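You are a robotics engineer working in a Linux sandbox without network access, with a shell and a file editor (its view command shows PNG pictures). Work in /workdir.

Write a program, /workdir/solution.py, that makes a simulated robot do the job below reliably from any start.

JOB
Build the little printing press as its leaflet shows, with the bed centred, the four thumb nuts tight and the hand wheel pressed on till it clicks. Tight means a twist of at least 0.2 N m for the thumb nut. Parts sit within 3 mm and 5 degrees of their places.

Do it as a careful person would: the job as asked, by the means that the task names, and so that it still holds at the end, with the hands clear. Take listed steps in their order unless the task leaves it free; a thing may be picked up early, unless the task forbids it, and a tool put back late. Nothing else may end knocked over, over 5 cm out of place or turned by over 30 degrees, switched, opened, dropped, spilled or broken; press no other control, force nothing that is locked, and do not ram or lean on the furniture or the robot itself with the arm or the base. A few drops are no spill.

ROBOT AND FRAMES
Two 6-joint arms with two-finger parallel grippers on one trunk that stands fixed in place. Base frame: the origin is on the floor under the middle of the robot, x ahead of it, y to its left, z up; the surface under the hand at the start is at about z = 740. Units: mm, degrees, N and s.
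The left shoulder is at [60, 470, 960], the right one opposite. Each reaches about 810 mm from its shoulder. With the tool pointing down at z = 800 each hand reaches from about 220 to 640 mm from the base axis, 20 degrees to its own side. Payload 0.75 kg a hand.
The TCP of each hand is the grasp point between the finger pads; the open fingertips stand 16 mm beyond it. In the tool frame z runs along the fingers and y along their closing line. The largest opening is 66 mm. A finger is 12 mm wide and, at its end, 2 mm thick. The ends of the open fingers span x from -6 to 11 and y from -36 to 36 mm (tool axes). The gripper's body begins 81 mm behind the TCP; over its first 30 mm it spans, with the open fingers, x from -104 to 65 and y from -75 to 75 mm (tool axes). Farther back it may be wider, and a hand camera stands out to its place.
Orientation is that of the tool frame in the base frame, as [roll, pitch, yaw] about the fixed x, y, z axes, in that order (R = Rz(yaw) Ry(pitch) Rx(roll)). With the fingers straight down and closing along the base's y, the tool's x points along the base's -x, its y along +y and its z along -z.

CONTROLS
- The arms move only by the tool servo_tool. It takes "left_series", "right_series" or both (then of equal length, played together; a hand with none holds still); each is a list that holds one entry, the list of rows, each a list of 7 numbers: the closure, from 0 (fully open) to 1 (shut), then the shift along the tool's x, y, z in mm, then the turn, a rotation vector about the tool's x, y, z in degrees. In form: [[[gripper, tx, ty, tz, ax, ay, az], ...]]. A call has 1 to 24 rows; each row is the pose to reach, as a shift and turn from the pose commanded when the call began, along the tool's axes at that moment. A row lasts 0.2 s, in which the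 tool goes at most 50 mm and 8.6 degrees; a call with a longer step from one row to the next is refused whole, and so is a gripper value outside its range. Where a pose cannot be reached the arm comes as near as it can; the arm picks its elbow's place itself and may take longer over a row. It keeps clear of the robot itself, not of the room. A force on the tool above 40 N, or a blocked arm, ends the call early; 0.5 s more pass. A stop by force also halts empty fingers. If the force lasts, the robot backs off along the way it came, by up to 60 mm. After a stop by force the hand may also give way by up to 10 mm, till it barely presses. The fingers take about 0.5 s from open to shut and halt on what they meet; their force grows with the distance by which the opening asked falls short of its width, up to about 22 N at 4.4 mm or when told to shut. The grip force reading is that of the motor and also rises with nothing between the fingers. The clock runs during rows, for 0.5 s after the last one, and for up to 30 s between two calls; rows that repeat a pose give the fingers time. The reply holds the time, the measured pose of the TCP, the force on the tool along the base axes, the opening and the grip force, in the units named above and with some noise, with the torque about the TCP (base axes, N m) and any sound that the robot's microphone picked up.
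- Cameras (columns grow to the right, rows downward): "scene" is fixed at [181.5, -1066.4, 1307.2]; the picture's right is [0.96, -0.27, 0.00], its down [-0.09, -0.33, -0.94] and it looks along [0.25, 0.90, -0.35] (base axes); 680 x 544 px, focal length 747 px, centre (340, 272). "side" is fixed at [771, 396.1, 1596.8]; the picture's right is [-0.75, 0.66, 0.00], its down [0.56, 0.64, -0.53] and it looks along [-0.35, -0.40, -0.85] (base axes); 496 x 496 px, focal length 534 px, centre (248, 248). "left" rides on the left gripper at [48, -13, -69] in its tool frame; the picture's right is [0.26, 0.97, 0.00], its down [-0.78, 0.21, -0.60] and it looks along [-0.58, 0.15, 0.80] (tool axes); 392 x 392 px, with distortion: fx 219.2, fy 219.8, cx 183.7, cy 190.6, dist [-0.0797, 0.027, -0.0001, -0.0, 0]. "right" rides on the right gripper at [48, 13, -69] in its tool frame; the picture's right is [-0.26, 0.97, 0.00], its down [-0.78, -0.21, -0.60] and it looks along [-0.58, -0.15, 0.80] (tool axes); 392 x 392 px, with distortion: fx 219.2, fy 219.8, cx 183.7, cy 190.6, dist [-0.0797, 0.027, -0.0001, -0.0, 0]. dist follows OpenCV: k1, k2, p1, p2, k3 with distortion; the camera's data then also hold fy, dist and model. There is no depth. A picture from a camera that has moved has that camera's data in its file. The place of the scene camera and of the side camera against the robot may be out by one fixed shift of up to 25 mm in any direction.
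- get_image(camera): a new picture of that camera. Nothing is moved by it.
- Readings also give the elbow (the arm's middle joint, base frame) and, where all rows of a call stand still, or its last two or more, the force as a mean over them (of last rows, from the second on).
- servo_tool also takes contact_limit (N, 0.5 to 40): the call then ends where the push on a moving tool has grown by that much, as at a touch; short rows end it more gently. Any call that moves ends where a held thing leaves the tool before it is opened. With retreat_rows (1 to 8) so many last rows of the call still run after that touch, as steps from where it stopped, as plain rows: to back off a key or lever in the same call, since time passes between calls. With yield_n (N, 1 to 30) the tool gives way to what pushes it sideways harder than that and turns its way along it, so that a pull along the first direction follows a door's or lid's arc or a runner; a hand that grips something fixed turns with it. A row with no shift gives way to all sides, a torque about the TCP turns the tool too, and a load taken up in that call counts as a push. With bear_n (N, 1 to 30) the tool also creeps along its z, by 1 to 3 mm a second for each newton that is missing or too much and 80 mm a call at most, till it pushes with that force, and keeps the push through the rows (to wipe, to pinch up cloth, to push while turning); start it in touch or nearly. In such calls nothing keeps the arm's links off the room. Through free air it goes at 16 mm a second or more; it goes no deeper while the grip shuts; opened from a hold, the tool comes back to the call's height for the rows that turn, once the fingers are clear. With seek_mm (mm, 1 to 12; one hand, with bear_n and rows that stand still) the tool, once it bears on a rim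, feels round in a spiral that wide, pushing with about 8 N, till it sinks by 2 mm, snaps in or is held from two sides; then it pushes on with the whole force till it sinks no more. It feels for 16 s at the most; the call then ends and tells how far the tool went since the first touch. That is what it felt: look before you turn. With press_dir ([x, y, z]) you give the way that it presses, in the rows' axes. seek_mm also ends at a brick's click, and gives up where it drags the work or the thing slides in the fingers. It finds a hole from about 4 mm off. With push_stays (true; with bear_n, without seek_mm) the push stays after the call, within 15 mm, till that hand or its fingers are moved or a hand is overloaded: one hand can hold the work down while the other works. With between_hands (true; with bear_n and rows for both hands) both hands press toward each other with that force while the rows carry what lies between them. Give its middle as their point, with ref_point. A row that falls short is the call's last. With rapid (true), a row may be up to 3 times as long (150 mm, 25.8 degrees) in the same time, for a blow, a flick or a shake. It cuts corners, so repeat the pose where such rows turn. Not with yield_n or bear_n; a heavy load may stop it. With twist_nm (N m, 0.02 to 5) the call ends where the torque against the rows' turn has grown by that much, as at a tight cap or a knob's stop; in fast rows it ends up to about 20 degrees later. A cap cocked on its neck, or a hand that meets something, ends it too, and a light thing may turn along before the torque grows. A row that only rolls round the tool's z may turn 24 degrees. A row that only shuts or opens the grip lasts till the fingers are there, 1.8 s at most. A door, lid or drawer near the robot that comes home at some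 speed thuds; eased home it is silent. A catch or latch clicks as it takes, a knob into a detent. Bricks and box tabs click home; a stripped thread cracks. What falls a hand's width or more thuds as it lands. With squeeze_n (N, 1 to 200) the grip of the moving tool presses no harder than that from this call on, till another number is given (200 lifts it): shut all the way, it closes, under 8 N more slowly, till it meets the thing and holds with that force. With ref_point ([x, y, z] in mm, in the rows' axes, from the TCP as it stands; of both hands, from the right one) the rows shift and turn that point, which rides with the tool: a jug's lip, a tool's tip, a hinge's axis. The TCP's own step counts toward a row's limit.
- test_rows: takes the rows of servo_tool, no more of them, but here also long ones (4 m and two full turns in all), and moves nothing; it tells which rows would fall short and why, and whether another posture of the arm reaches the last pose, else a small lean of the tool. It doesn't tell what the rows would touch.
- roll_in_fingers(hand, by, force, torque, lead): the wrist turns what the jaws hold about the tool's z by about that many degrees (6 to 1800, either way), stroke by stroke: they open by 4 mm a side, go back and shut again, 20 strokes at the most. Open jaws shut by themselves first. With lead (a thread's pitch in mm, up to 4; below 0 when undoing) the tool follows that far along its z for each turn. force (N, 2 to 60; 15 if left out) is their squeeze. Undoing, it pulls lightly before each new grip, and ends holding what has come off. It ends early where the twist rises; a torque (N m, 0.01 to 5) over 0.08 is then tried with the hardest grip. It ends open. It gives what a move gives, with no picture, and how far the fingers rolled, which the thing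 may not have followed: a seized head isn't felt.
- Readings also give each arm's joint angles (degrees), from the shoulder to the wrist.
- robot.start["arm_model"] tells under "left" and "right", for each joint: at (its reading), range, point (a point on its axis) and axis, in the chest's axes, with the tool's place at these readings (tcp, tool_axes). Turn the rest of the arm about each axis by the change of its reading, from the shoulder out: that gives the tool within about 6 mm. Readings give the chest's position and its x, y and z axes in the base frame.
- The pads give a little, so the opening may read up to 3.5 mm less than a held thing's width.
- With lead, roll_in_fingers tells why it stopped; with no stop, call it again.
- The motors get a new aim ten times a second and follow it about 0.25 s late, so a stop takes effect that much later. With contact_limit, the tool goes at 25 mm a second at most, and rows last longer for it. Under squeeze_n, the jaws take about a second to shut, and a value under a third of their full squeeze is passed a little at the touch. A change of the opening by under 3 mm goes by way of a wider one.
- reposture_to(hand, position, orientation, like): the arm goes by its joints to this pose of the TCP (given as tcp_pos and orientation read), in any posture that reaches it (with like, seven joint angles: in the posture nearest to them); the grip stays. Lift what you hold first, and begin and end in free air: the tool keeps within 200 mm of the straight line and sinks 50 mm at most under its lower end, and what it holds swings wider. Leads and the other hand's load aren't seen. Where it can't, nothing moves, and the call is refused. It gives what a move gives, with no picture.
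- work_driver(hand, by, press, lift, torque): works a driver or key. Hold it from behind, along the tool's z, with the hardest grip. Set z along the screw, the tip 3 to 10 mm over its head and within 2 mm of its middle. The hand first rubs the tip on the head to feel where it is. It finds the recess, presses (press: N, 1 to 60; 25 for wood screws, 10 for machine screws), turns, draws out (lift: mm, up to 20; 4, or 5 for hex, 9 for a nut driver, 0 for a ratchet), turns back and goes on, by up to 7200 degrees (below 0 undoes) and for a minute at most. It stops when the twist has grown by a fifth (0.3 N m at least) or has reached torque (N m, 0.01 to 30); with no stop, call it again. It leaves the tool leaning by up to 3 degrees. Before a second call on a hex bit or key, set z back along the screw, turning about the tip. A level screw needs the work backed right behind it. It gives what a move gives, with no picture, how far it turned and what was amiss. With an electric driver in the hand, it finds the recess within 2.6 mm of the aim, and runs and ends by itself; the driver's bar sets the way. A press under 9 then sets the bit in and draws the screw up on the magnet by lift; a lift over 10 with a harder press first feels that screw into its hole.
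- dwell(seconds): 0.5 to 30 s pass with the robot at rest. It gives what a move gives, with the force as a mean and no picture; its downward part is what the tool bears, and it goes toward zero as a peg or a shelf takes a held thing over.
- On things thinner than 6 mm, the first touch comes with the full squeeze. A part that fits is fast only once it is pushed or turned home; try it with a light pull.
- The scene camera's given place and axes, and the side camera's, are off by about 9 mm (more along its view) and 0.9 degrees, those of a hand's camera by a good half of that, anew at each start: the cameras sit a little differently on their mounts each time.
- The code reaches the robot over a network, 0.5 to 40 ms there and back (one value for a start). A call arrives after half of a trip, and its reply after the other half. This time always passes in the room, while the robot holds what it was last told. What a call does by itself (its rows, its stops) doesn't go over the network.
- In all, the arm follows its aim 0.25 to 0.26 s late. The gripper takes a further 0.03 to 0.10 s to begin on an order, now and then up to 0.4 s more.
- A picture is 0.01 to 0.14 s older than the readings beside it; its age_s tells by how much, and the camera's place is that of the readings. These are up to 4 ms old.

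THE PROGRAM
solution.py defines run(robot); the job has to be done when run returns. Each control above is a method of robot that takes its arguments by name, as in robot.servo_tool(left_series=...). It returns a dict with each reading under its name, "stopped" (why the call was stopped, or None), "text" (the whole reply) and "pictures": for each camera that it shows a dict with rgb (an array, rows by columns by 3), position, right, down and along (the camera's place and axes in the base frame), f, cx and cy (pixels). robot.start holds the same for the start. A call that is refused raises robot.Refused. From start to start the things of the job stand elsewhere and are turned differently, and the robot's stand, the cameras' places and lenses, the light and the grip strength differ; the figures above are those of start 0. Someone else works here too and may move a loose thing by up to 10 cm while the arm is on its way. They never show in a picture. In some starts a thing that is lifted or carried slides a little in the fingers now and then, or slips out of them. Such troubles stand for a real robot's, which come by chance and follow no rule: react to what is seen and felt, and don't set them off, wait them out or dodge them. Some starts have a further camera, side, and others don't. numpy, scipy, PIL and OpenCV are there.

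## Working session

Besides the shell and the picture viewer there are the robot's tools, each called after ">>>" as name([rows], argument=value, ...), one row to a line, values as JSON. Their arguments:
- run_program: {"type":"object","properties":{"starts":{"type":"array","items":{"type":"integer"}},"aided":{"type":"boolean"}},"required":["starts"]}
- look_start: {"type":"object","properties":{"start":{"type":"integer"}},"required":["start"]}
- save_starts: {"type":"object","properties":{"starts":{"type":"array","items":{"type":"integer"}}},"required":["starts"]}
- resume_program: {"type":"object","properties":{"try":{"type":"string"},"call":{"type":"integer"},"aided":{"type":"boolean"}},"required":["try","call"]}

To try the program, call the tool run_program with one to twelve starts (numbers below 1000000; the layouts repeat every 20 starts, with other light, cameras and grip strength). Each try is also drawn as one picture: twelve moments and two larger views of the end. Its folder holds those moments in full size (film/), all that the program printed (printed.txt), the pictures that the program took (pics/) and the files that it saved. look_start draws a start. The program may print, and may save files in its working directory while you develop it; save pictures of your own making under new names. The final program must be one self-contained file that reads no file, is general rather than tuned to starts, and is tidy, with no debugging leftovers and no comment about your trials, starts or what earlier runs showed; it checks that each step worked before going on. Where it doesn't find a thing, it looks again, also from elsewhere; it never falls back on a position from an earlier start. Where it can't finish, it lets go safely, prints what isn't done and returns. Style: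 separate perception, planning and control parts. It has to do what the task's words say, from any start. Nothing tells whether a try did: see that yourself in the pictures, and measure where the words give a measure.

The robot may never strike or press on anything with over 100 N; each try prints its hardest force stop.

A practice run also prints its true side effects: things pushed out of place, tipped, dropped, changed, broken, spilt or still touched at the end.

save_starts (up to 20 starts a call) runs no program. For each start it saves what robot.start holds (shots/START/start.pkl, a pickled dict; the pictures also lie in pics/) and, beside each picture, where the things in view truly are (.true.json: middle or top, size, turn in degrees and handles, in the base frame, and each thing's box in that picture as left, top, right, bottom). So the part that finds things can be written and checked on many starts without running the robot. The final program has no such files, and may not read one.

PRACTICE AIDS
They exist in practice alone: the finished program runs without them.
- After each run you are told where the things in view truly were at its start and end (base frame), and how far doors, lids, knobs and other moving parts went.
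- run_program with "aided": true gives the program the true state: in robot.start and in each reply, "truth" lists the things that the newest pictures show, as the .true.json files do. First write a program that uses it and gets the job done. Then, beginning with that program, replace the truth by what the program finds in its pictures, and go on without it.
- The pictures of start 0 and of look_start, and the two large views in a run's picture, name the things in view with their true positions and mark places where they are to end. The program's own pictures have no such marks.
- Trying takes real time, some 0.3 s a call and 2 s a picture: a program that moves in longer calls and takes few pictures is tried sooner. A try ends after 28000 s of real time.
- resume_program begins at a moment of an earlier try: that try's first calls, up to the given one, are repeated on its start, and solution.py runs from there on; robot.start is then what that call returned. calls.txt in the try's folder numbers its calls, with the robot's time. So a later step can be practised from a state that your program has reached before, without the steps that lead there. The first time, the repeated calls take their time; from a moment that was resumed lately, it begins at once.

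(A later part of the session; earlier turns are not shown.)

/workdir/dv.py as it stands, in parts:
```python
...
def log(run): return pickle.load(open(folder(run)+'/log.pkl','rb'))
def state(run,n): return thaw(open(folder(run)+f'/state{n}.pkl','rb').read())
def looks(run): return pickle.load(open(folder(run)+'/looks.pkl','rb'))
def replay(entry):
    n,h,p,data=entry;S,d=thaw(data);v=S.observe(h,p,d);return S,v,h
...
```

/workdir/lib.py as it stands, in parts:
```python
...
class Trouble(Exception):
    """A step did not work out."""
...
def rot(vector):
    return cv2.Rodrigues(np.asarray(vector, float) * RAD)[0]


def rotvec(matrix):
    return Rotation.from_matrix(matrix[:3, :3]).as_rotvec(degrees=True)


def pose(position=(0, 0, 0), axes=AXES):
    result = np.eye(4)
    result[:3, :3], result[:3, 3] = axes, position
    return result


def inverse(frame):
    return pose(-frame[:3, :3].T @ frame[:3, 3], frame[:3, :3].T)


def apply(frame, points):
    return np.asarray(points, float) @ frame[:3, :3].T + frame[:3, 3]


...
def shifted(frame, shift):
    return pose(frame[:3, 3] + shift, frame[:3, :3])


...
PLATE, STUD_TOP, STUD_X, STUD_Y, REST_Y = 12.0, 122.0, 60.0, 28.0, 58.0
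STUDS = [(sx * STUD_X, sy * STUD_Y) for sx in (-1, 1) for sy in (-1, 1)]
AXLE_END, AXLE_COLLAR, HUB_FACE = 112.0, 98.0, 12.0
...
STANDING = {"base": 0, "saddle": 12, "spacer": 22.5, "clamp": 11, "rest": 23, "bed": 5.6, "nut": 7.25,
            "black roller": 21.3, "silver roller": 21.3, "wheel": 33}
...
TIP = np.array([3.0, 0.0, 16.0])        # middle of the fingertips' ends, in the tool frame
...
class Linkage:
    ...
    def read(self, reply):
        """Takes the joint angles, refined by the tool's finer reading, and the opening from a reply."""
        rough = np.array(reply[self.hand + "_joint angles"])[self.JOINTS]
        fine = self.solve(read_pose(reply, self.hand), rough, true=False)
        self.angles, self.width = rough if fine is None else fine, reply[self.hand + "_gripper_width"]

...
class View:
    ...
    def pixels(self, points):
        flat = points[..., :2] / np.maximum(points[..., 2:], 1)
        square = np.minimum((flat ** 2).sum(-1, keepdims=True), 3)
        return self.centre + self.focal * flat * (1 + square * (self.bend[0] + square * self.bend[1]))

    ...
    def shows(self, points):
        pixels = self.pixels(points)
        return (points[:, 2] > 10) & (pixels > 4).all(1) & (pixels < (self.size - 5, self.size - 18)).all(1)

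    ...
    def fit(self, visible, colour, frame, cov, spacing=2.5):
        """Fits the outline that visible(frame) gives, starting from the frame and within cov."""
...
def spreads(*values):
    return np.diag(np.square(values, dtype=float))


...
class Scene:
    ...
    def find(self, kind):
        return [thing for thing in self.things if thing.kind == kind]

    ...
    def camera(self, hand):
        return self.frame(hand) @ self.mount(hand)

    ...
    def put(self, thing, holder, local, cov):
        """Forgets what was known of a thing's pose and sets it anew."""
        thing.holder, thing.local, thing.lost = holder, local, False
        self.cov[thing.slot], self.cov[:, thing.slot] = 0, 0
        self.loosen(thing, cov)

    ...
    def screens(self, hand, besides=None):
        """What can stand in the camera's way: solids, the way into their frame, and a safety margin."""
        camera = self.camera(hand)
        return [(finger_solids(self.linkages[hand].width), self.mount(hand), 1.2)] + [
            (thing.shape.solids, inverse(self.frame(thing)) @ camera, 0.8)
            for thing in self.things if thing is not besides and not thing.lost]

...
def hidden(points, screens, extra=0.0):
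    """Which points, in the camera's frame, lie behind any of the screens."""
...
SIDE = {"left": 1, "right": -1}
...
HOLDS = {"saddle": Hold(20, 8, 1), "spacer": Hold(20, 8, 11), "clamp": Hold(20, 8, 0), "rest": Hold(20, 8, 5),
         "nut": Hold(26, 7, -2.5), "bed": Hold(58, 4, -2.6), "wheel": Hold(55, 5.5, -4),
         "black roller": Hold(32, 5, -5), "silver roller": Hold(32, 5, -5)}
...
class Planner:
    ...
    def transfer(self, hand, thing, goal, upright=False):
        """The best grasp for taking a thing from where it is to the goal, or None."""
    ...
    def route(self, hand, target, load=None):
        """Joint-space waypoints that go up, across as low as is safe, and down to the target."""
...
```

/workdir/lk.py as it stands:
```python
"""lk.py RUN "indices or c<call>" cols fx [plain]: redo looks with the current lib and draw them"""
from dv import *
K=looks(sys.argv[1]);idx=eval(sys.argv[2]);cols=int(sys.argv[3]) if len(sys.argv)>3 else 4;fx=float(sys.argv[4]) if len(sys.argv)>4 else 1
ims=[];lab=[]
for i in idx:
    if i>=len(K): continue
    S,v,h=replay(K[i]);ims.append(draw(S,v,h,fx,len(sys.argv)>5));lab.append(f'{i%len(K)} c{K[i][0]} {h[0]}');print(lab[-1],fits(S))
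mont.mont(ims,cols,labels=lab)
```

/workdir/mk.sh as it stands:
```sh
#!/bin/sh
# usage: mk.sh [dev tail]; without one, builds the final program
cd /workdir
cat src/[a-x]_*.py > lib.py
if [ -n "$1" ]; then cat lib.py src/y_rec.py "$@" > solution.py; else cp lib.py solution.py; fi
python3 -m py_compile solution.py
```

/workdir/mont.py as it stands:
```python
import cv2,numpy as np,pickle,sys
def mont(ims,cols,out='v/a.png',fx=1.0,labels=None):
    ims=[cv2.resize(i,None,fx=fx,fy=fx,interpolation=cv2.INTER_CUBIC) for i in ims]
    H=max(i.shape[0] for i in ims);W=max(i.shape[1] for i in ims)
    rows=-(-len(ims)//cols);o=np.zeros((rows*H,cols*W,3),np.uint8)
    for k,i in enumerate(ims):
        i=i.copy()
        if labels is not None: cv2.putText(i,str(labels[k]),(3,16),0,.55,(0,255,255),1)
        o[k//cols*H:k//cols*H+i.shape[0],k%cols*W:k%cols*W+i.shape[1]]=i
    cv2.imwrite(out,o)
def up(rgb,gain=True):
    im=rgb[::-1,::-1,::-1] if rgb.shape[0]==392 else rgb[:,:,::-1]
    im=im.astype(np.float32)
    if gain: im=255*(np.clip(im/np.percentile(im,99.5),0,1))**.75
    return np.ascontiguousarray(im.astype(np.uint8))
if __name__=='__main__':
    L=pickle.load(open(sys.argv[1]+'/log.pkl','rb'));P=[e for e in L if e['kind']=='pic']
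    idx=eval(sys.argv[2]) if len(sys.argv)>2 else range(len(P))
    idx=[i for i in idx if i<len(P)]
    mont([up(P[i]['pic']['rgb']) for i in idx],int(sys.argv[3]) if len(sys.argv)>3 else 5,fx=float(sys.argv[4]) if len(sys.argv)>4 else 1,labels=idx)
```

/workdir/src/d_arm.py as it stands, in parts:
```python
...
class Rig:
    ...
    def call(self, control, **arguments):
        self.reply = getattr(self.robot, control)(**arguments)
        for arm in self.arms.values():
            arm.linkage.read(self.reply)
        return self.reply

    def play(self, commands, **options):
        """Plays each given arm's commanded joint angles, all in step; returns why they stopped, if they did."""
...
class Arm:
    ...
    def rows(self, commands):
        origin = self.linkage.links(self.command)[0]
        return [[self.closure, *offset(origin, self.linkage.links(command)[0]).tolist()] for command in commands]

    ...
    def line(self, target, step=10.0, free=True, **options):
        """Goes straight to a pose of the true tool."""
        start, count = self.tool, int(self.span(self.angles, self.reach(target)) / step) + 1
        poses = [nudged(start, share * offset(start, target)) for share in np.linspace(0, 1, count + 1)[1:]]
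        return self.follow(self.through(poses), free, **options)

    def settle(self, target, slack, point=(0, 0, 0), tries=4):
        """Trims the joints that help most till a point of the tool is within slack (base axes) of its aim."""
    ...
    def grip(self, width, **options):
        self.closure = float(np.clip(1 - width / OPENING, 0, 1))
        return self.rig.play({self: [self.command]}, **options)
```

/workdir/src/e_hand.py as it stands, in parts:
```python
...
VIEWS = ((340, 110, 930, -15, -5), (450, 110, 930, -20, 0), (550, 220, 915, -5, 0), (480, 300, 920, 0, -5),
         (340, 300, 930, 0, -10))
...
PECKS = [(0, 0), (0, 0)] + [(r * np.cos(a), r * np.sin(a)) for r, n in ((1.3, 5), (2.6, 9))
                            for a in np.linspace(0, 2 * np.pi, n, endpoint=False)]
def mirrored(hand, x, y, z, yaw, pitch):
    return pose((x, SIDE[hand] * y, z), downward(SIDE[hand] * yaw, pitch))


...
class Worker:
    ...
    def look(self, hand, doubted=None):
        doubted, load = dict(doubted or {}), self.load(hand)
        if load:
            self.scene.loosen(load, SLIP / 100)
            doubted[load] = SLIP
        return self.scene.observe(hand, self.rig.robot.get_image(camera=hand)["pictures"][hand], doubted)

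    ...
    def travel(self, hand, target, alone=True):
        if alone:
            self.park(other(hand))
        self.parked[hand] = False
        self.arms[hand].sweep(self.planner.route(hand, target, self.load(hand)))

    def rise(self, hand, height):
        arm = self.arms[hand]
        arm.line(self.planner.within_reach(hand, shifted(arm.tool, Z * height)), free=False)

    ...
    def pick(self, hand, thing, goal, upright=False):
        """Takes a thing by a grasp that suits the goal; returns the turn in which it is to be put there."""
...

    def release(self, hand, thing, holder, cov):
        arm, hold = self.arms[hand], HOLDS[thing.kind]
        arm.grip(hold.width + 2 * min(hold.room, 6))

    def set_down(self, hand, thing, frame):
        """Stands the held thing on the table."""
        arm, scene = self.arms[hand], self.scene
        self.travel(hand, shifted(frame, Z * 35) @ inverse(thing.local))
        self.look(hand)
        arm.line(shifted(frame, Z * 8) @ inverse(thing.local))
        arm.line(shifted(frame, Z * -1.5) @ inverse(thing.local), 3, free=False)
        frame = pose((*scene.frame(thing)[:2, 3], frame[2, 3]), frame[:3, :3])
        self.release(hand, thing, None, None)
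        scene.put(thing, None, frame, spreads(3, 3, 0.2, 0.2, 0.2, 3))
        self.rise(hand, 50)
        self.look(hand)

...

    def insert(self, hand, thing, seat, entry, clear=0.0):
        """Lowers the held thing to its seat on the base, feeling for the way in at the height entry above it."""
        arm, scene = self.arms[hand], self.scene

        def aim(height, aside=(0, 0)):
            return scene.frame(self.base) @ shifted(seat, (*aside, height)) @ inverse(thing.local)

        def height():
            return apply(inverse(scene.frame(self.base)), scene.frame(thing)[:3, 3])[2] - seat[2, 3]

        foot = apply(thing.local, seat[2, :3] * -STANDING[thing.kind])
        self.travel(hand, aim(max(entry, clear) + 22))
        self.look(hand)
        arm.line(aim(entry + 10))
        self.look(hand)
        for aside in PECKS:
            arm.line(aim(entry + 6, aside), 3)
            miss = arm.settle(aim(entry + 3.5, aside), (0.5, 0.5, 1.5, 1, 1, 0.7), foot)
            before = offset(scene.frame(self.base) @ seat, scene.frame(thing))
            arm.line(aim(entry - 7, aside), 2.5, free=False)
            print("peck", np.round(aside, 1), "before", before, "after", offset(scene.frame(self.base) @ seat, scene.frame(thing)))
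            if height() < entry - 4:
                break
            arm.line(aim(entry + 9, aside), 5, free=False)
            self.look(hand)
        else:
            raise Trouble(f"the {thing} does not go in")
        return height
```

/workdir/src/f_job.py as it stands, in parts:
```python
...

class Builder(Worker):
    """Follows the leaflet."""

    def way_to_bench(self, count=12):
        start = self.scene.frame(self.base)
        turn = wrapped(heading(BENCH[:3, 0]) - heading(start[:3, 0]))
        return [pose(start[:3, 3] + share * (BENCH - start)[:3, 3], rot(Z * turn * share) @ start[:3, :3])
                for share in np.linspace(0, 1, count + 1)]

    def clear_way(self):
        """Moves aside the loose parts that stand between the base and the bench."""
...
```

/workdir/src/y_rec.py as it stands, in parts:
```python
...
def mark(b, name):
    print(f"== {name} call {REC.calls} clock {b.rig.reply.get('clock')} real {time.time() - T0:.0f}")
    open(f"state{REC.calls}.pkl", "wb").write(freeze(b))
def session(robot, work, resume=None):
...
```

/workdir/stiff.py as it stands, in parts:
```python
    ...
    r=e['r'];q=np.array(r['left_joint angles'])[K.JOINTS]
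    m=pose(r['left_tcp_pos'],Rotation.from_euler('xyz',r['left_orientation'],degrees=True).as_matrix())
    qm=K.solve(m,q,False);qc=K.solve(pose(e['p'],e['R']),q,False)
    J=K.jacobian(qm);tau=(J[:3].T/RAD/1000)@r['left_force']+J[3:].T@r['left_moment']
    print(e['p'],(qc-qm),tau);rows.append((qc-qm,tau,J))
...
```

```bash
cd /workdir
python3 - <<'E'
e=open('src/e_hand.py').read()
i=e.index("    def release(");j=e.index("    def set_down")
e=e[:i]+'''    def release(self, hand, thing, holder, local, cov):
        """Lets go of a thing that stands at a pose in its new holder, and draws the hand up."""
        arm, hold = self.arms[hand], HOLDS[thing.kind]
        arm.grip(hold.width + 2 * min(hold.room, 5))
        self.scene.put(thing, holder, local, cov)
        self.rise(hand, 40)

'''+e[j:]
e=e.replace('''        self.release(hand, thing, None, None)
        scene.put(thing, None, frame, spreads(3, 3, 0.2, 0.2, 0.2, 3))
        self.rise(hand, 50)
''','''        self.release(hand, thing, None, frame, spreads(3, 3, 0.2, 0.2, 0.2, 3))
''')
i=e.index("    def insert(")
e=e[:i]+'''    def aim(self, thing, seat, height, aside=(0, 0)):
        """The tool's pose that brings the held thing to a height above its seat."""
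        return self.scene.frame(self.base) @ shifted(seat, (*aside, height)) @ inverse(thing.local)

    def astray(self, thing, seat):
        """A thing's shift and turn from its seat, in the base's axes."""
        frame = inverse(self.scene.frame(self.base)) @ self.scene.frame(thing)
        return np.r_[frame[:3, 3] - seat[:3, 3], rotvec(frame @ inverse(seat))]

    def enter(self, hand, thing, seat, entry, over):
        """Feels for the way in at the height entry above the seat, coming down from the height over."""
        arm = self.arms[hand]
        self.travel(hand, self.aim(thing, seat, over + 24))
        self.look(hand)
        arm.line(self.aim(thing, seat, entry + 12))
        self.look(hand)
        for aside in PECKS:
            foot = apply(thing.local, seat[2, :3] * -STANDING[thing.kind])
            arm.line(self.aim(thing, seat, entry + 6, aside), 3)
            arm.settle(self.aim(thing, seat, entry + 3.5, aside), (0.5, 0.5, 1.5, 1, 1, 0.7), foot)
            before = self.astray(thing, seat)
            arm.line(self.aim(thing, seat, entry - 7, aside), 2.5, free=False)
            print("peck", thing, np.round(aside, 1), "before", before, "after", self.astray(thing, seat), self.rig.reply[hand + "_force"])
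            if self.astray(thing, seat)[2] < entry - 4:
                return
            arm.line(self.aim(thing, seat, entry + 9, aside), 5, free=False)
            self.look(hand)
        raise Trouble(f"the {thing} does not go in")

    def lower(self, hand, thing, seat, height):
        """Slides the thing down to a height above its seat."""
        arm = self.arms[hand]
        for _ in range(8):
            astray = self.astray(thing, seat)
            if astray[2] < height + 1.2:
                return
            arm.line(self.aim(thing, seat, max(height - 1.5, astray[2] - 30), astray[:2] / 2), 5, free=False)
            print("lower", self.astray(thing, seat), self.rig.reply[hand + "_force"])
            if self.astray(thing, seat)[2] > astray[2] - 1:
                return
'''
open('src/e_hand.py','w').write(e)
f=open('src/f_job.py').read()
f=f.replace('''

class Builder''','''

Seat = collections.namedtuple("Seat", "kind hand local entry")      # entry: its height above the seat at first touch


def seat(kind, hand, x, y, z, yaw, entry):
    return Seat(kind, hand, pose((x, y, z), rot(Z * yaw)), entry)


def on_studs(kind, floor, ys=(0,)):
    return [seat(kind, hand, -SIDE[hand] * STUD_X, y, floor + STANDING[kind], 0, STUD_TOP - floor)
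            for hand in HANDS for y in ys]


LEAFLET = [
    *on_studs("saddle", PLATE),
    seat("black roller", "right", 0, 0, 35.5, 90, 9),
    seat("rest", "left", 0, REST_Y, PLATE + 23, 90, 8), seat("rest", "right", 0, -REST_Y, PLATE + 23, 90, 8),
    *on_studs("spacer", 36),
    seat("bed", "left", 0, 0, 57.6, 0, 6),
    seat("silver roller", "right", 0, 0, 80.5, -90, 9),
    *on_studs("clamp", 81),
    *on_studs("nut", 103, (STUD_Y, -STUD_Y)),
    seat("wheel", "right", AXLE_COLLAR + HUB_FACE, 0, 80.5, -90, 0),
]


class Builder''')
f+='''
    def choose(self, seat):
        """The loose part of the seat's kind that lies farthest to its hand's side."""
        loose = [thing for thing in self.scene.find(seat.kind) if thing.holder is None]
        return max(loose, key=lambda thing: SIDE[seat.hand] * self.scene.frame(thing)[1, 3])

    def mount(self, seat):
        hand, thing = seat.hand, self.choose(seat)
        above = 4 if seat.kind == "saddle" else 0
        local = seat.local @ self.pick(hand, thing, self.scene.frame(self.base) @ shifted(seat.local, Z * above))
        self.enter(hand, thing, local, seat.entry, STUD_TOP + STANDING[seat.kind] - local[2, 3])
        self.lower(hand, thing, local, above)
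        self.release(hand, thing, self.base, seat.local, spreads(0.4, 0.4, 0.4, 0.3, 0.3, 0.3))
        self.look(hand)
        print("seated", thing, self.astray(thing, seat.local), thing.fit and thing.fit[3:])
'''
open('src/f_job.py','w').write(f)
E
cat > t1.py <<'E'
def work(b):
    for s in LEAFLET[:7]:
        b.mount(s); mark(b, s.kind)
def run(robot):
    session(robot, work, ("014_start54", 100))
E
./mk.sh t1.py; python3 - <<'E'
from dv import *
import cProfile,pstats
b=state('014',100)
def f():
  for s in LEAFLET[:-1]:
    t0=time.time();t=b.choose(s);g=b.scene.frame(b.base)@shifted(s.local,Z*4*(s.kind=='saddle'));p=b.planner.transfer(s.hand,t,g,s.kind=='nut')
    print(s.kind,s.hand,'%.1fs'%(time.time()-t0),p and (round(p.cost,1),apply(p.grasp,TIP),(b.scene.frame(t)@p.pick_turn@p.grasp)[:3,2]*10,(g@p.place_turn@p.grasp)[:3,2]*10))
  b.planner.route('left',mirrored('left',*VIEWS[1]))
cProfile.run('f()','/tmp/p');pstats.Stats('/tmp/p').sort_stats('cumtime').print_stats(12)
E
```

```text
saddle left 0.6s (np.float64(4.6), array([0., 0., 1.]), array([ -0.,   0., -10.]), array([  0.,  -0., -10.]))
saddle right 0.5s (np.float64(4.7), array([0., 0., 1.]), array([ -0.,  -0., -10.]), array([  0.,  -0., -10.]))
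black roller right 10.2s (np.float64(5.9), array([ 0.,  0., -5.]), array([ 5. ,  0.1, -8.7]), array([ 6.6, -1.1, -7.4]))
rest left 0.5s (np.float64(2.7), array([0., 0., 5.]), array([ -0.,  -0., -10.]), array([  0.,  -0., -10.]))
rest right 0.1s (np.float64(0.3), array([0., 0., 5.]), array([  0.,  -0., -10.]), array([  0.,  -0., -10.]))
spacer left 0.1s (np.float64(0.4), array([ 0.,  0., 11.]), array([  0.,   0., -10.]), array([  0.,  -0., -10.]))
spacer right 0.1s (np.float64(0.7), array([ 0.,  0., 11.]), array([  0.,   0., -10.]), array([  0.,  -0., -10.]))
bed left 0.0s None
silver roller right 4.2s None
clamp left 0.1s (np.float64(0.4), array([0., 0., 0.]), array([  0. ,   0.1, -10. ]), array([  0.,  -0., -10.]))
clamp right 0.1s (np.float64(0.8), array([0., 0., 0.]), array([  0.,   0., -10.]), array([  0.,  -0., -10.]))
nut left 0.1s (np.float64(0.0), array([ 0. ,  0. , -2.5]), array([  0.,   0., -10.]), array([  0.,  -0., -10.]))
nut left 0.1s (np.float64(0.0), array([ 0. ,  0. , -2.5]), array([  0.,   0., -10.]), array([  0.,  -0., -10.]))
nut right 0.2s (np.float64(1.0), array([ 0. ,  0. , -2.5]), array([  0.,   0., -10.]), array([  0.,  -0., -10.]))
nut right 0.2s (np.float64(1.0), array([ 0. ,  0. , -2.5]), array([  0.,   0., -10.]), array([  0.,  -0., -10.]))
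Mon Dec 21 20:09:36 2026    /tmp/p

         3306407 function calls (3294523 primitive calls) in 17.129 seconds

   Ordered by: cumulative time
   List reduced from 225 to 12 due to restriction <12>

   ncalls  tottime  percall  cumtime  percall filename:lineno(function)
        1    0.000    0.000   17.129   17.129 {built-in method builtins.exec}
        1    0.000    0.000   17.129   17.129 <string>:1(<module>)
        1    0.002    0.002   17.129   17.129 <stdin>:4(f)
       15    0.011    0.001   16.990    1.133 <string>:954(transfer)
      263    0.056    0.000   16.919    0.064 <string>:937(best_turn)
     4556    0.082    0.000   11.580    0.003 <string>:948(<genexpr>)
     3452    1.850    0.001   11.408    0.003 <string>:898(gap)
   151152    2.907    0.000    5.939    0.000 <string>:106(distance)
   130176    0.203    0.000    5.711    0.000 <string>:907(<genexpr>)
   448327    4.770    0.000    4.770    0.000 {method 'reduce' of 'numpy.ufunc' objects}
   156623    0.201    0.000    3.099    0.000 {method 'max' of 'numpy.ndarray' objects}
```

>>> resume_program(try="014_start54", call=100)

```text
start 54: the program ran to its end; ended at 327 s after 123 calls; force stops 3, the hardest at 44 N; side effects: none; picture: runs/015_start54/film.png
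truly, at the start (base frame, mm): press base middle [549.0, 65.0, 801.0], turned -82.0 degrees; black saddle block middle [399.0, 119.0, 752.0], turned -90.0 degrees; white spacer block middle [426.0, 262.0, 762.0], turned -84.0 degrees; red clamp block middle [449.0, 196.0, 751.0], turned -86.0 degrees; bed rest middle [471.0, 394.0, 763.0], turned 8.0 degrees; black saddle block middle [460.0, -71.0, 752.0], turned -78.0 degrees; white spacer block middle [348.0, -37.0, 762.0], turned -120.0 degrees; red clamp block middle [442.0, -221.0, 751.0], turned -99.0 degrees; bed rest middle [449.0, -141.0, 763.0], turned -10.0 degrees; black roller middle [614.0, -150.0, 762.0], turned -180.0 degrees; silver roller middle [678.0, -170.0, 762.0], turned 180.0 degrees; press bed middle [655.0, 263.0, 746.0], turned -5.0 degrees; thumb nut middle [562.0, 201.0, 747.0], turned 98.0 degrees; thumb nut middle [570.0, 270.0, 747.0], turned 108.0 degrees; thumb nut middle [534.0, -91.0, 747.0], turned 99.0 degrees; thumb nut middle [532.0, -183.0, 747.0], turned 65.0 degrees
truly, at the end (base frame, mm): press base middle [308.0, -8.0, 801.0], turned -101.0 degrees; black saddle block middle [320.0, 52.0, 796.0], turned -101.0 degrees; white spacer block middle [426.0, 262.0, 762.0], turned -84.0 degrees; red clamp block middle [449.0, 196.0, 751.0], turned -86.0 degrees; bed rest middle [365.0, -20.0, 778.0], turned 79.0 degrees; black saddle block middle [296.0, -67.0, 767.0], turned -101.0 degrees; white spacer block middle [272.0, -239.0, 762.0], turned -67.0 degrees; red clamp block middle [442.0, -221.0, 751.0], turned -99.0 degrees; bed rest middle [449.0, -141.0, 763.0], turned -10.0 degrees; black roller middle [323.0, 10.0, 772.0], turned 173.0 degrees; silver roller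 middle [678.0, -170.0, 762.0], turned 180.0 degrees; press bed middle [655.0, 263.0, 746.0], turned -5.0 degrees; thumb nut middle [562.0, 201.0, 747.0], turned 98.0 degrees; thumb nut middle [570.0, 270.0, 747.0], turned 108.0 degrees; thumb nut middle [534.0, -91.0, 747.0], turned 99.0 degrees; thumb nut middle [532.0, -183.0, 747.0], turned 65.0 degrees
peck saddle [0 0] before [ -0.2  -0.8 111.1  -1.    0.1   0.1] after [  1.    0.5 104.8  -0.1  -0.2   0. ] [1.3, -2.0, 4.7]
lower [ 1.5  1.6 93.4  0.6 -0.7 -0.2] [-2.4, 4.8, 28.8]
lower [ 1.4  1.5 93.1  1.1 -1.  -0.3] [-3.4, 4.4, 0.3]
seated saddle [-0. -0.  0.  0.  0.  0.] None
== saddle call 124 clock 180.8 real 41
peck saddle [0 0] before [ -0.6  -1.5 112.2  -0.   -0.2   0. ] after [ -1.2   0.3 108.5  -0.    0.3   0.2] [1.9, 3.8, 13.8]
peck saddle [0 0] before [ -0.3   0.3 113.   -0.5   0.   -0.3] after [  0.9   0.  104.9   0.    0.    0. ] [1.6, 2.0, 4.5]
lower [-0.8  0.4 93.   0.5  0.8  0.5] [-1.5, -4.0, 28.1]
lower [-0.7  0.3 93.   0.6  1.2  0.1] [-5.4, -9.3, -2.1]
seated saddle [-0.1  0.1  0.5  0.1 -0.   0. ] (np.float64(0.9999999999717856), np.float64(0.6229755028829934), np.float64(0.621513944216917), np.float64(141.77372106357808))
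== saddle call 156 clock 218.9 real 96
peck black roller [0 0] before [-2.7  3.8 21.3  1.2  0.   1. ] after [-2.7  4.5 21.1  1.5  0.8 -0.2] [0.4, 2.1, 0.9]
peck black roller [0 0] before [-7.1  8.8 15.6 -0.7  8.9  7.5] after [-9.3 12.2 13.3  1.1 10.   5.3] [-8.1, -26.4, 21.7]
peck black roller [1.3 0. ] before [-11.4   5.5   9.5  -0.5  10.4   6.9] after [-18.7  12.    0.4   1.7  10.7   6.4] [2.4, -8.0, 1.4]
seated black roller [0. 0. 0. 0. 0. 0.] None
== black roller call 199 clock 291.2 real 202
peck rest [0 0] before [-0.3 -0.4 11.1  0.2  0.1 -0.3] after [-0.6  1.   1.7  0.2 -0.1  0.2] [-6.7, 9.8, 3.6]
lower [-0.2  1.5  0.7  0.4 -0.2  0.1] [9.3, -11.5, 9.2]
seated rest [ 0. -0. -0.  0.  0.  0.] None
== rest call 221 clock 322.7 real 240
nds}, **options)
  File "solution.py", line 1056, in play
    reply = self.call("servo_tool", **options,
                      **{arm.hand + "_series": [arm.rows(batch[:, i])] for i, arm in enumerate(arms)})
  File "solution.py", line 1041, in call
    self.reply = getattr(self.robot, control)(**arguments)
                 ~~~~~~~~~~~~~~~~~~~~~~~~~~~~^^^^^^^^^^^^^
  File "solution.py", line 1465, in call
    r = getattr(self.robot, name)(**kw)
           ~~~~~~~~~~~~^^
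Refused: row 1 steps farther than a row can; nothing moved
```

```bash
cd /workdir; python3 lk.py 015 "range(3,23)" 5 .8 | cut -c1-200
```

```text
3 c111 l base:1.00/0.83 clamp:1.00/0.68 saddle*:1.00/0.65 spacer:0.98/0.45
4 c113 l base:1.00/0.82 clamp:1.00/0.72 saddle*:1.00/0.63 spacer:0.99/0.45
5 c124 l base:0.64/0.52 clamp:1.00/0.68 spacer:0.96/0.44 rest:1.00/0.34
6 c127 r wheel:0.84/0.69 nut:0.89/0.83 rest:1.00/0.64 saddle:1.00/0.52 spacer:1.00/0.49 black :0.94/0.51 clamp:1.00/0.68 silver:0.81/0.42
7 c129 r wheel:0.81/0.66 nut:0.74/0.72 saddle:1.00/0.60 spacer:0.97/0.43 black :0.97/0.37 clamp:1.00/0.66
8 c134 r wheel:0.84/0.66 saddle*:1.00/0.63 spacer:0.97/0.44 clamp:1.00/0.55
9 c136 r base:0.90/0.87 wheel:0.80/0.77 nut:0.85/0.76 rest:0.95/0.65 saddle*:1.00/0.52 spacer:0.77/0.56 black :0.87/0.38 silver:0.69/0.40
10 c138 r base:0.95/0.86 wheel:0.68/0.67 nut:0.87/0.72 rest:0.88/0.63 saddle*:1.00/0.56 spacer:0.75/0.56 black :0.86/0.36 silver:0.72/0.39
11 c146 r base:0.98/0.85 wheel:0.70/0.70 nut:0.84/0.69 rest:0.86/0.58 saddle*:1.00/0.56 spacer:0.78/0.56 black :0.81/0.35 silver:0.65/0.39
12 c156 r base:0.91/0.85 wheel:0.70/0.63 nut:0.84/0.87 nut:0.85/0.75 rest:0.84/0.47 saddle*:1.00/0.62 spacer:0.75/0.58 black :0.86/0.33
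13 c158 r nut:0.64/0.62 nut:0.98/0.70 bed:0.99/0.55 black :0.81/0.44 silver:0.73/0.32
14 c160 r nut:0.87/0.28 bed:0.97/0.56 black :0.77/0.47 silver:0.77/0.33
15 c167 r bed:0.99/0.55 black *:0.92/0.55 silver:0.77/0.61
16 c169 r base:0.97/0.87 spacer:0.87/0.50 black *:0.93/0.49 silver:0.68/0.22
17 c171 r clamp? nut:0.63/0.73 bed:0.75/0.28 rest:0.77/0.30 nut:0.76/0.71
18 c179 r base:0.88/0.80 clamp? rest:0.61/0.21 nut:0.79/0.68 black *:0.64/0.38
19 c188 r clamp? bed:0.90/0.26 rest:0.74/0.34 nut:0.80/0.66
20 c199 r nut:0.77/0.72 clamp:1.00/0.70 spacer:0.89/0.41 bed:0.74/0.51 rest:0.79/0.65 nut:0.77/0.84
21 c202 l bed:0.92/0.58 rest:1.00/0.69
22 c204 l rest:0.98/0.68
```

View /workdir/v/a.png

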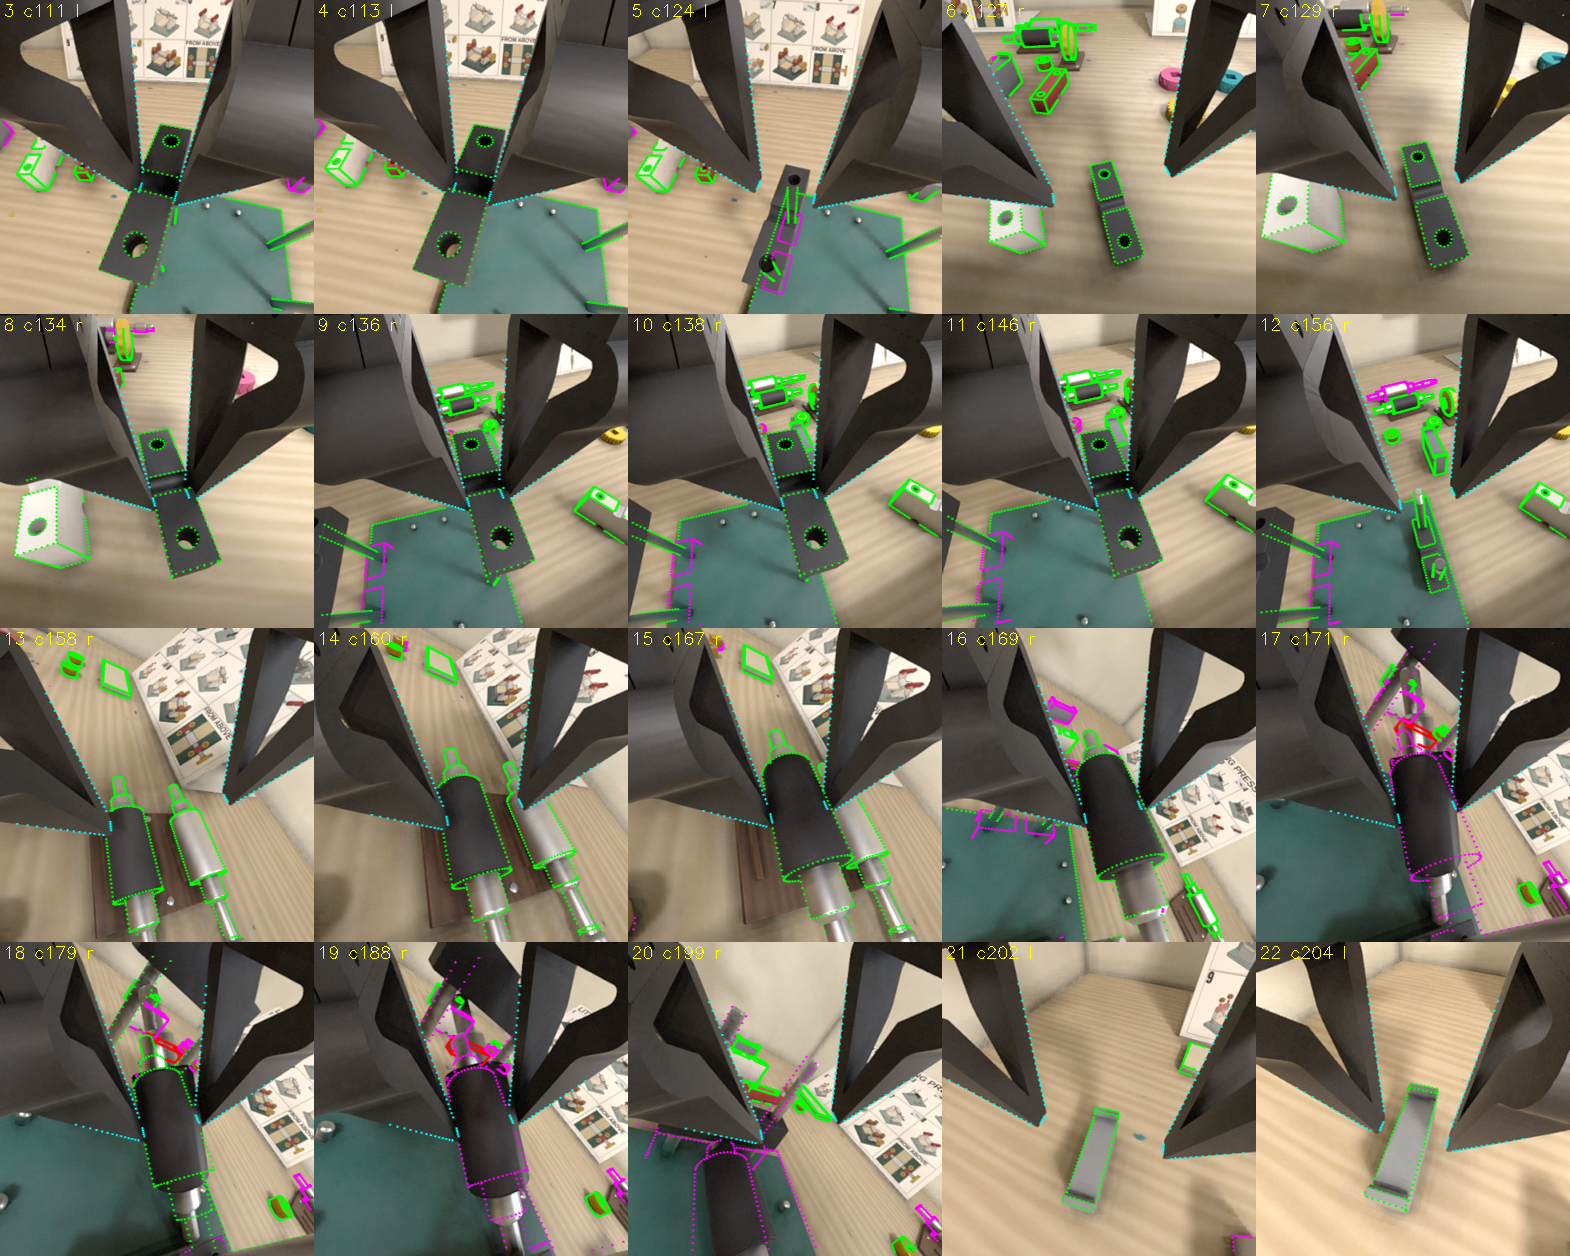

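```bash
cd /workdir; python3 - <<'E'
from dv import *
K=looks('013')+looks('014');ims=[]
for e in (K[25],K[26],K[-4],K[-3],K[-2],K[-1]):
    S,v,h=replay(e);seen=inverse(S.camera(h))@S.frame(S.find('base')[0])
    for x,y in STUDS:
        P=apply(seen,[(x,y,z) for z in (122,112,103,95)])
        if v.shows(P).all() and np.linalg.norm(P[0])<150 and not hidden(P,S.screens(h,S.find('base')[0])).any():
            p=v.pixels(P);c=p.mean(0);k=8
            M=np.array([[k,0,160-k*c[0]],[0,k,240-k*c[1]]]);im=cv2.warpAffine(np.ascontiguousarray(mont.up(v.rgb)[::-1,::-1]),M,(320,480),flags=cv2.INTER_CUBIC)
            for q in p: 
                for dx in (-110,110): cv2.circle(im,(int(k*(q[0]-c[0])+160+dx),int(k*(q[1]-c[1])+240)),3,(0,0,255),-1)
            ims.append(im[::-1,::-1])
mont.mont(ims[:10],5)
L=log('015')
for i in range(13,24):
    n,kw,r=L[i]
    if n=='servo_tool': print(i+100,r['left_tcp_pos'],r['left_orientation'],r['left_force'],r['left_moment'],r['left_gripper_width'],r['stopped'])
E
```

```text
114 [323.1, 61.4, 901.3] [-177.2, -5.2, 175.5] [0.4, -0.4, 4.4] [0.3, 0.09, -0.06] 19.2 None
115 [323.5, 61.9, 897.4] [-177.3, -5.5, 175.5] [-3.1, 3.7, 0.7] [-0.2, -0.24, 0.03] 19.2 None
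116 [323.4, 62.0, 897.2] [-177.3, -5.5, 175.5] [-2.8, 3.8, 1.4] [-0.09, -0.2, 0.06] 19.2 None
117 [324.4, 63.0, 896.7] [-177.4, -5.7, 175.5] [-4.1, 6.1, -0.2] [-0.16, -0.2, -0.03] 19.2 None
118 [322.9, 62.2, 896.8] [-177.2, -6.1, 175.5] [3.1, -4.2, -1.5] [-0.03, -0.17, -0.01] 19.2 None
119 [323.9, 61.1, 890.4] [-177.0, -5.2, 175.6] [1.3, -2.0, 4.7] [0.12, 0.3, 0.04] 19.2 None
120 [325.0, 60.8, 878.9] [-176.5, -4.5, 175.6] [-2.4, 4.8, 28.8] [0.58, 0.21, -0.09] 19.2 None
121 [324.9, 61.1, 878.5] [-176.2, -4.0, 175.6] [-3.4, 4.4, 0.3] [-0.28, -0.18, 0.07] 19.2 stopped in row 6 (left hand): the force on the tool passed its limit at 44 N (the readings are from after the stop); the commanded pose is now the measured one
122 [324.8, 61.0, 878.5] [-176.1, -4.1, 175.6] [-1.8, 1.5, 0.5] [0.17, 0.02, -0.09] 30.3 None
123 [326.2, 59.3, 916.7] [-176.1, -4.1, 175.3] [0.5, -0.2, -7.2] [-0.18, -0.17, 0.0] 30.3 None
```

View /workdir/v/a.png

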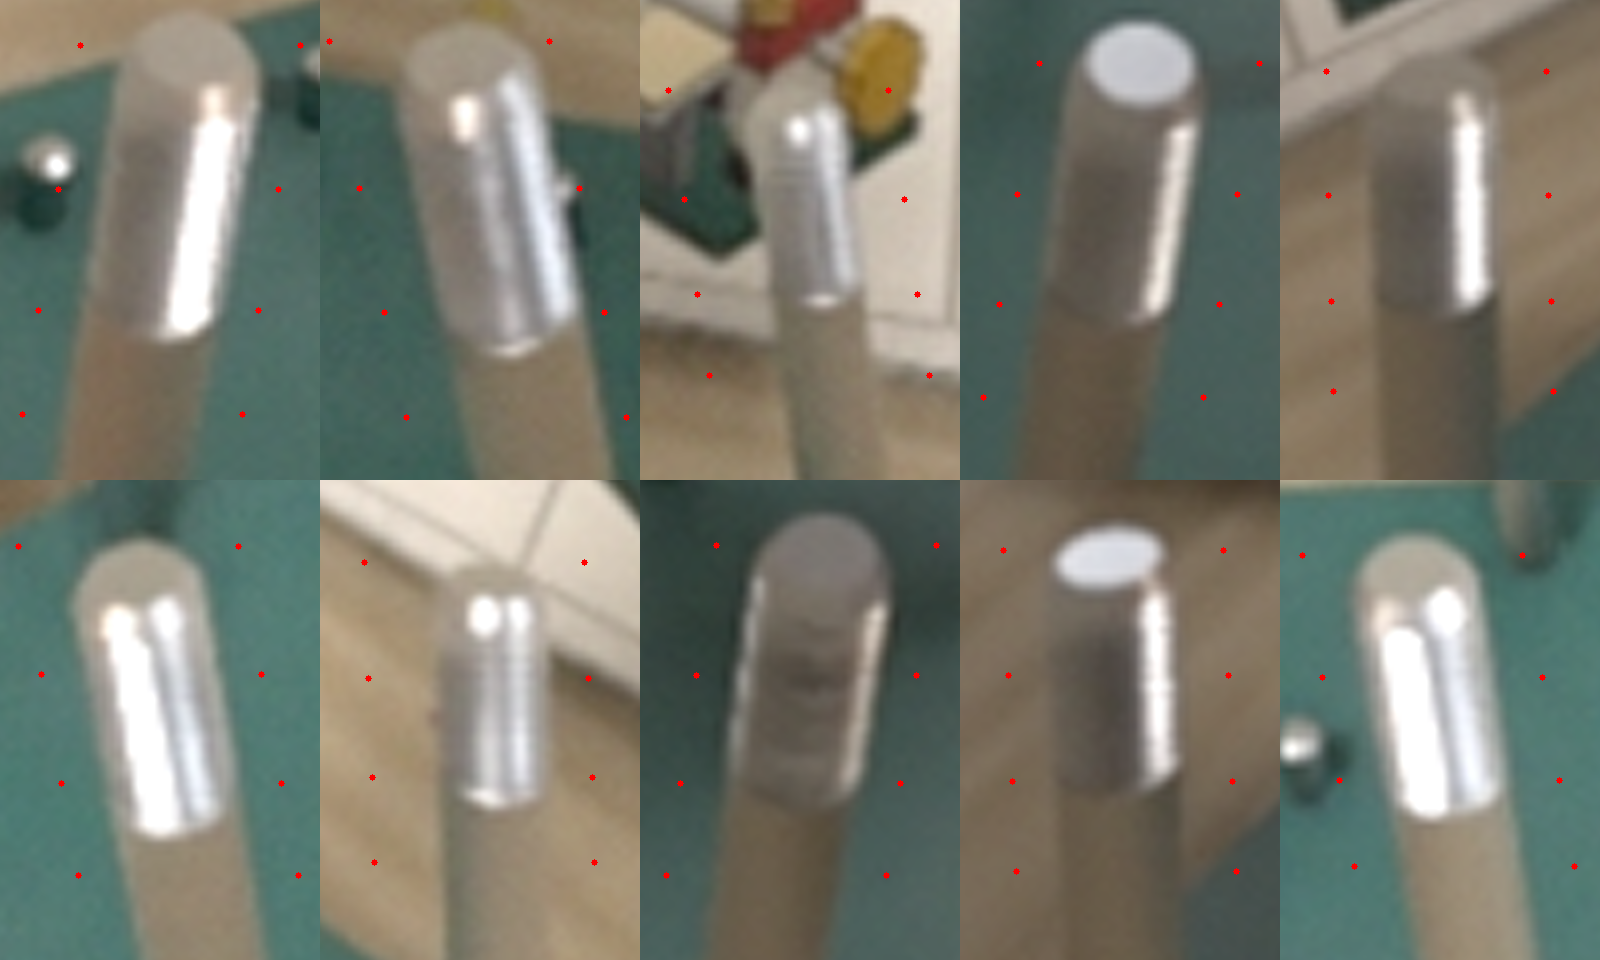

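```bash
cd /workdir
cat > t1.py <<'E'
def work(b):
    s = LEAFLET[0]; hand = s.hand; arm = b.arms[hand]; thing = b.choose(s)
    local = s.local @ b.pick(hand, thing, b.scene.frame(b.base) @ shifted(s.local, Z * 4))
    b.enter(hand, thing, local, s.entry, 110); mark(b, "entered")
    A = lambda: b.astray(thing, local)
    rng = np.random.default_rng(0)
    def reset():
        arm.line(b.aim(thing, local, 99, A()[:2]), 3, free=False)
        a = rng.uniform(0, 6.28); d = 2.5 * np.array([np.cos(a), np.sin(a)]) + (0.5, 0.5)
        arm.line(b.aim(thing, local, 97, d), 3, free=False)
        arm.line(b.aim(thing, local, 90, d), 2, free=False)
        return A()
    def wiggle(steps):
        c = arm.command
        b.rig.play({arm: [c + np.array(st, float) for st in steps] + [c]})
    def tang(a): return [(k * a * 0.6, 0, 0, k * a, 0, 0) for k in (.5, 1, 1, .5, 0, -.5, -1, -1, -.5, 0, .5, 1, 1, .5)]
    def rad(a): return [(0, 0, 0, 0, k * a, 0) for k in (.5, 1, 1, .5, 0, -.5, -1, -1, -.5, 0, .5, 1, 1, .5)]
    def yaw(a): return [(0, 0, 0, 0, 0, k * a) for k in (.5, 1, 1, .5, 0, -.5, -1, -1, -.5, 0, .5, 1, 1, .5)]
    for name, st in [("tang1", tang(1)), ("tang2", tang(2)), ("rad1", rad(1)), ("rad2", rad(2)), ("yaw3", yaw(3)), ("seek", None)] * 3:
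        for _ in range(3):
            a0 = reset()
            if a0[2] > 92: break
        else:
            print("no catch", a0); continue
        if st is None:
            r = b.rig.call("servo_tool", **{hand + "_series": [arm.rows([arm.command] * 3)]}, bear_n=4, seek_mm=3)
            print(r["text"].split("chest position")[0][-260:].replace("\n", " | "), r["stopped"])
            arm.command = arm.angles
        else:
            wiggle(st)
        print(name, a0, A(), b.rig.reply[hand + "_force"])
def run(robot):
    session(robot, work, ("014_start54", 100))
E
./mk.sh t1.py
```

```text
(no output)
```

>>> resume_program(try="014_start54", call=100)

```text
start 54: the program ran to its end; ended at 354 s after 160 calls; force stops 0; side effects: press low0 is still touched; picture: runs/016_start54/film.png
truly, at the start (base frame, mm): press base middle [549.0, 65.0, 801.0], turned -82.0 degrees; black saddle block middle [399.0, 119.0, 752.0], turned -90.0 degrees; white spacer block middle [426.0, 262.0, 762.0], turned -84.0 degrees; red clamp block middle [449.0, 196.0, 751.0], turned -86.0 degrees; bed rest middle [471.0, 394.0, 763.0], turned 8.0 degrees; black saddle block middle [460.0, -71.0, 752.0], turned -78.0 degrees; white spacer block middle [348.0, -37.0, 762.0], turned -120.0 degrees; red clamp block middle [442.0, -221.0, 751.0], turned -99.0 degrees; bed rest middle [449.0, -141.0, 763.0], turned -10.0 degrees; black roller middle [614.0, -150.0, 762.0], turned -180.0 degrees; silver roller middle [678.0, -170.0, 762.0], turned 180.0 degrees; press bed middle [655.0, 263.0, 746.0], turned -5.0 degrees; thumb nut middle [562.0, 201.0, 747.0], turned 98.0 degrees; thumb nut middle [570.0, 270.0, 747.0], turned 108.0 degrees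; thumb nut middle [534.0, -91.0, 747.0], turned 99.0 degrees; thumb nut middle [532.0, -183.0, 747.0], turned 65.0 degrees
truly, at the end (base frame, mm): press base middle [311.0, -1.0, 801.0], turned -99.0 degrees; black saddle block middle [321.0, 57.0, 854.0], turned -99.0 degrees; white spacer block middle [426.0, 262.0, 762.0], turned -84.0 degrees; red clamp block middle [449.0, 196.0, 751.0], turned -86.0 degrees; bed rest middle [471.0, 394.0, 763.0], turned 8.0 degrees; black saddle block middle [268.0, -318.0, 752.0], turned -71.0 degrees; white spacer block middle [272.0, -239.0, 762.0], turned -67.0 degrees; red clamp block middle [442.0, -221.0, 751.0], turned -99.0 degrees; bed rest middle [449.0, -141.0, 763.0], turned -10.0 degrees; black roller middle [614.0, -150.0, 762.0], turned -180.0 degrees; silver roller middle [678.0, -170.0, 762.0], turned 180.0 degrees; press bed middle [655.0, 263.0, 746.0], turned -5.0 degrees; thumb nut middle [562.0, 201.0, 747.0], turned 98.0 degrees; thumb nut middle [570.0, 270.0, 747.0], turned 108.0 degrees; thumb nut middle [534.0, -91.0, 747.0], turned 99.0 degrees; thumb nut middle [532.0, -183.0, 747.0], turned 65.0 degrees
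peck saddle [0 0] before [  0.   -0.1 112.2   0.    0.2   0.4] after [ -0.2   0.7 103.4  -0.    0.3   0.1] [1.3, -1.1, 4.0]
== entered call 116 clock 171.8 real 27
tang1 [-0.5 -0.8 93.7  0.  -0.1 -0. ] [-0.3 -0.7 89.1  0.1 -0.2 -0. ] [0.2, 0.3, 2.3]
tang2 [ 1.3  0.8 93.3 -0.4  0.3 -0.2] [ 1.4  0.7 93.3 -0.1 -0.  -0.2] [-0.8, 0.4, 9.7]
rad1 [ 1.2  0.9 93.1 -0.1  0.2 -0.1] [ 1.1 -0.6 87.4 -0.5  0.4 -0.1] [1.2, 0.2, 3.1]
rad2 [ 1.1  0.1 92.3 -0.3  0.2 -0.1] [ 0.3 -1.5 90.6 -0.4  0.4  0.4] [1.3, -0.8, -1.7]
yaw3 [-0.8 -0.6 92.4 -0.  -0.2 -0.5] [-0.8 -1.1 88.6  0.  -0.   0.3] [-7.7, 7.1, 0.4]
no catch [ 0.1 -0.5 90.3 -0.5  0.6  0.3]
no catch [-0.3 -1.  88.1  0.   0.3  0.2]
no catch [-0.5 -0.4 90.1 -0.1  0.1  0. ]
no catch [ 0.2 -0.3 90.5 -0.6  0.8  0.3]
no catch [-0.2 -0.3 90.9  0.1  0.2  0. ]
yaw3 [-0.8 -1.  92.7 -0.1 -0.1 -0.1] [-0.8 -1.3 90.9  0.1 -0.   0.4] [-0.7, -0.8, -3.6]
no catch [ 0.1 -0.3 90.7 -0.4  0.7  0.3]
no catch [-0.1 -0.6 90.9 -0.1  0.2  0.1]
no catch [-0.3 -1.2 85.4 -0.1  0.4 -0. ]
no catch [-0.5 -0.3 90.3 -0.4  0.1  0.1]
no catch [-0.5 -0.4 90.7 -0.5  0.4 -0.1]
no catch [-0.3 -0.4 89.4 -0.2  0.2  0.2]
no catch [ 0.3 -0.4 89.9 -0.3  0.3  0.5]
```

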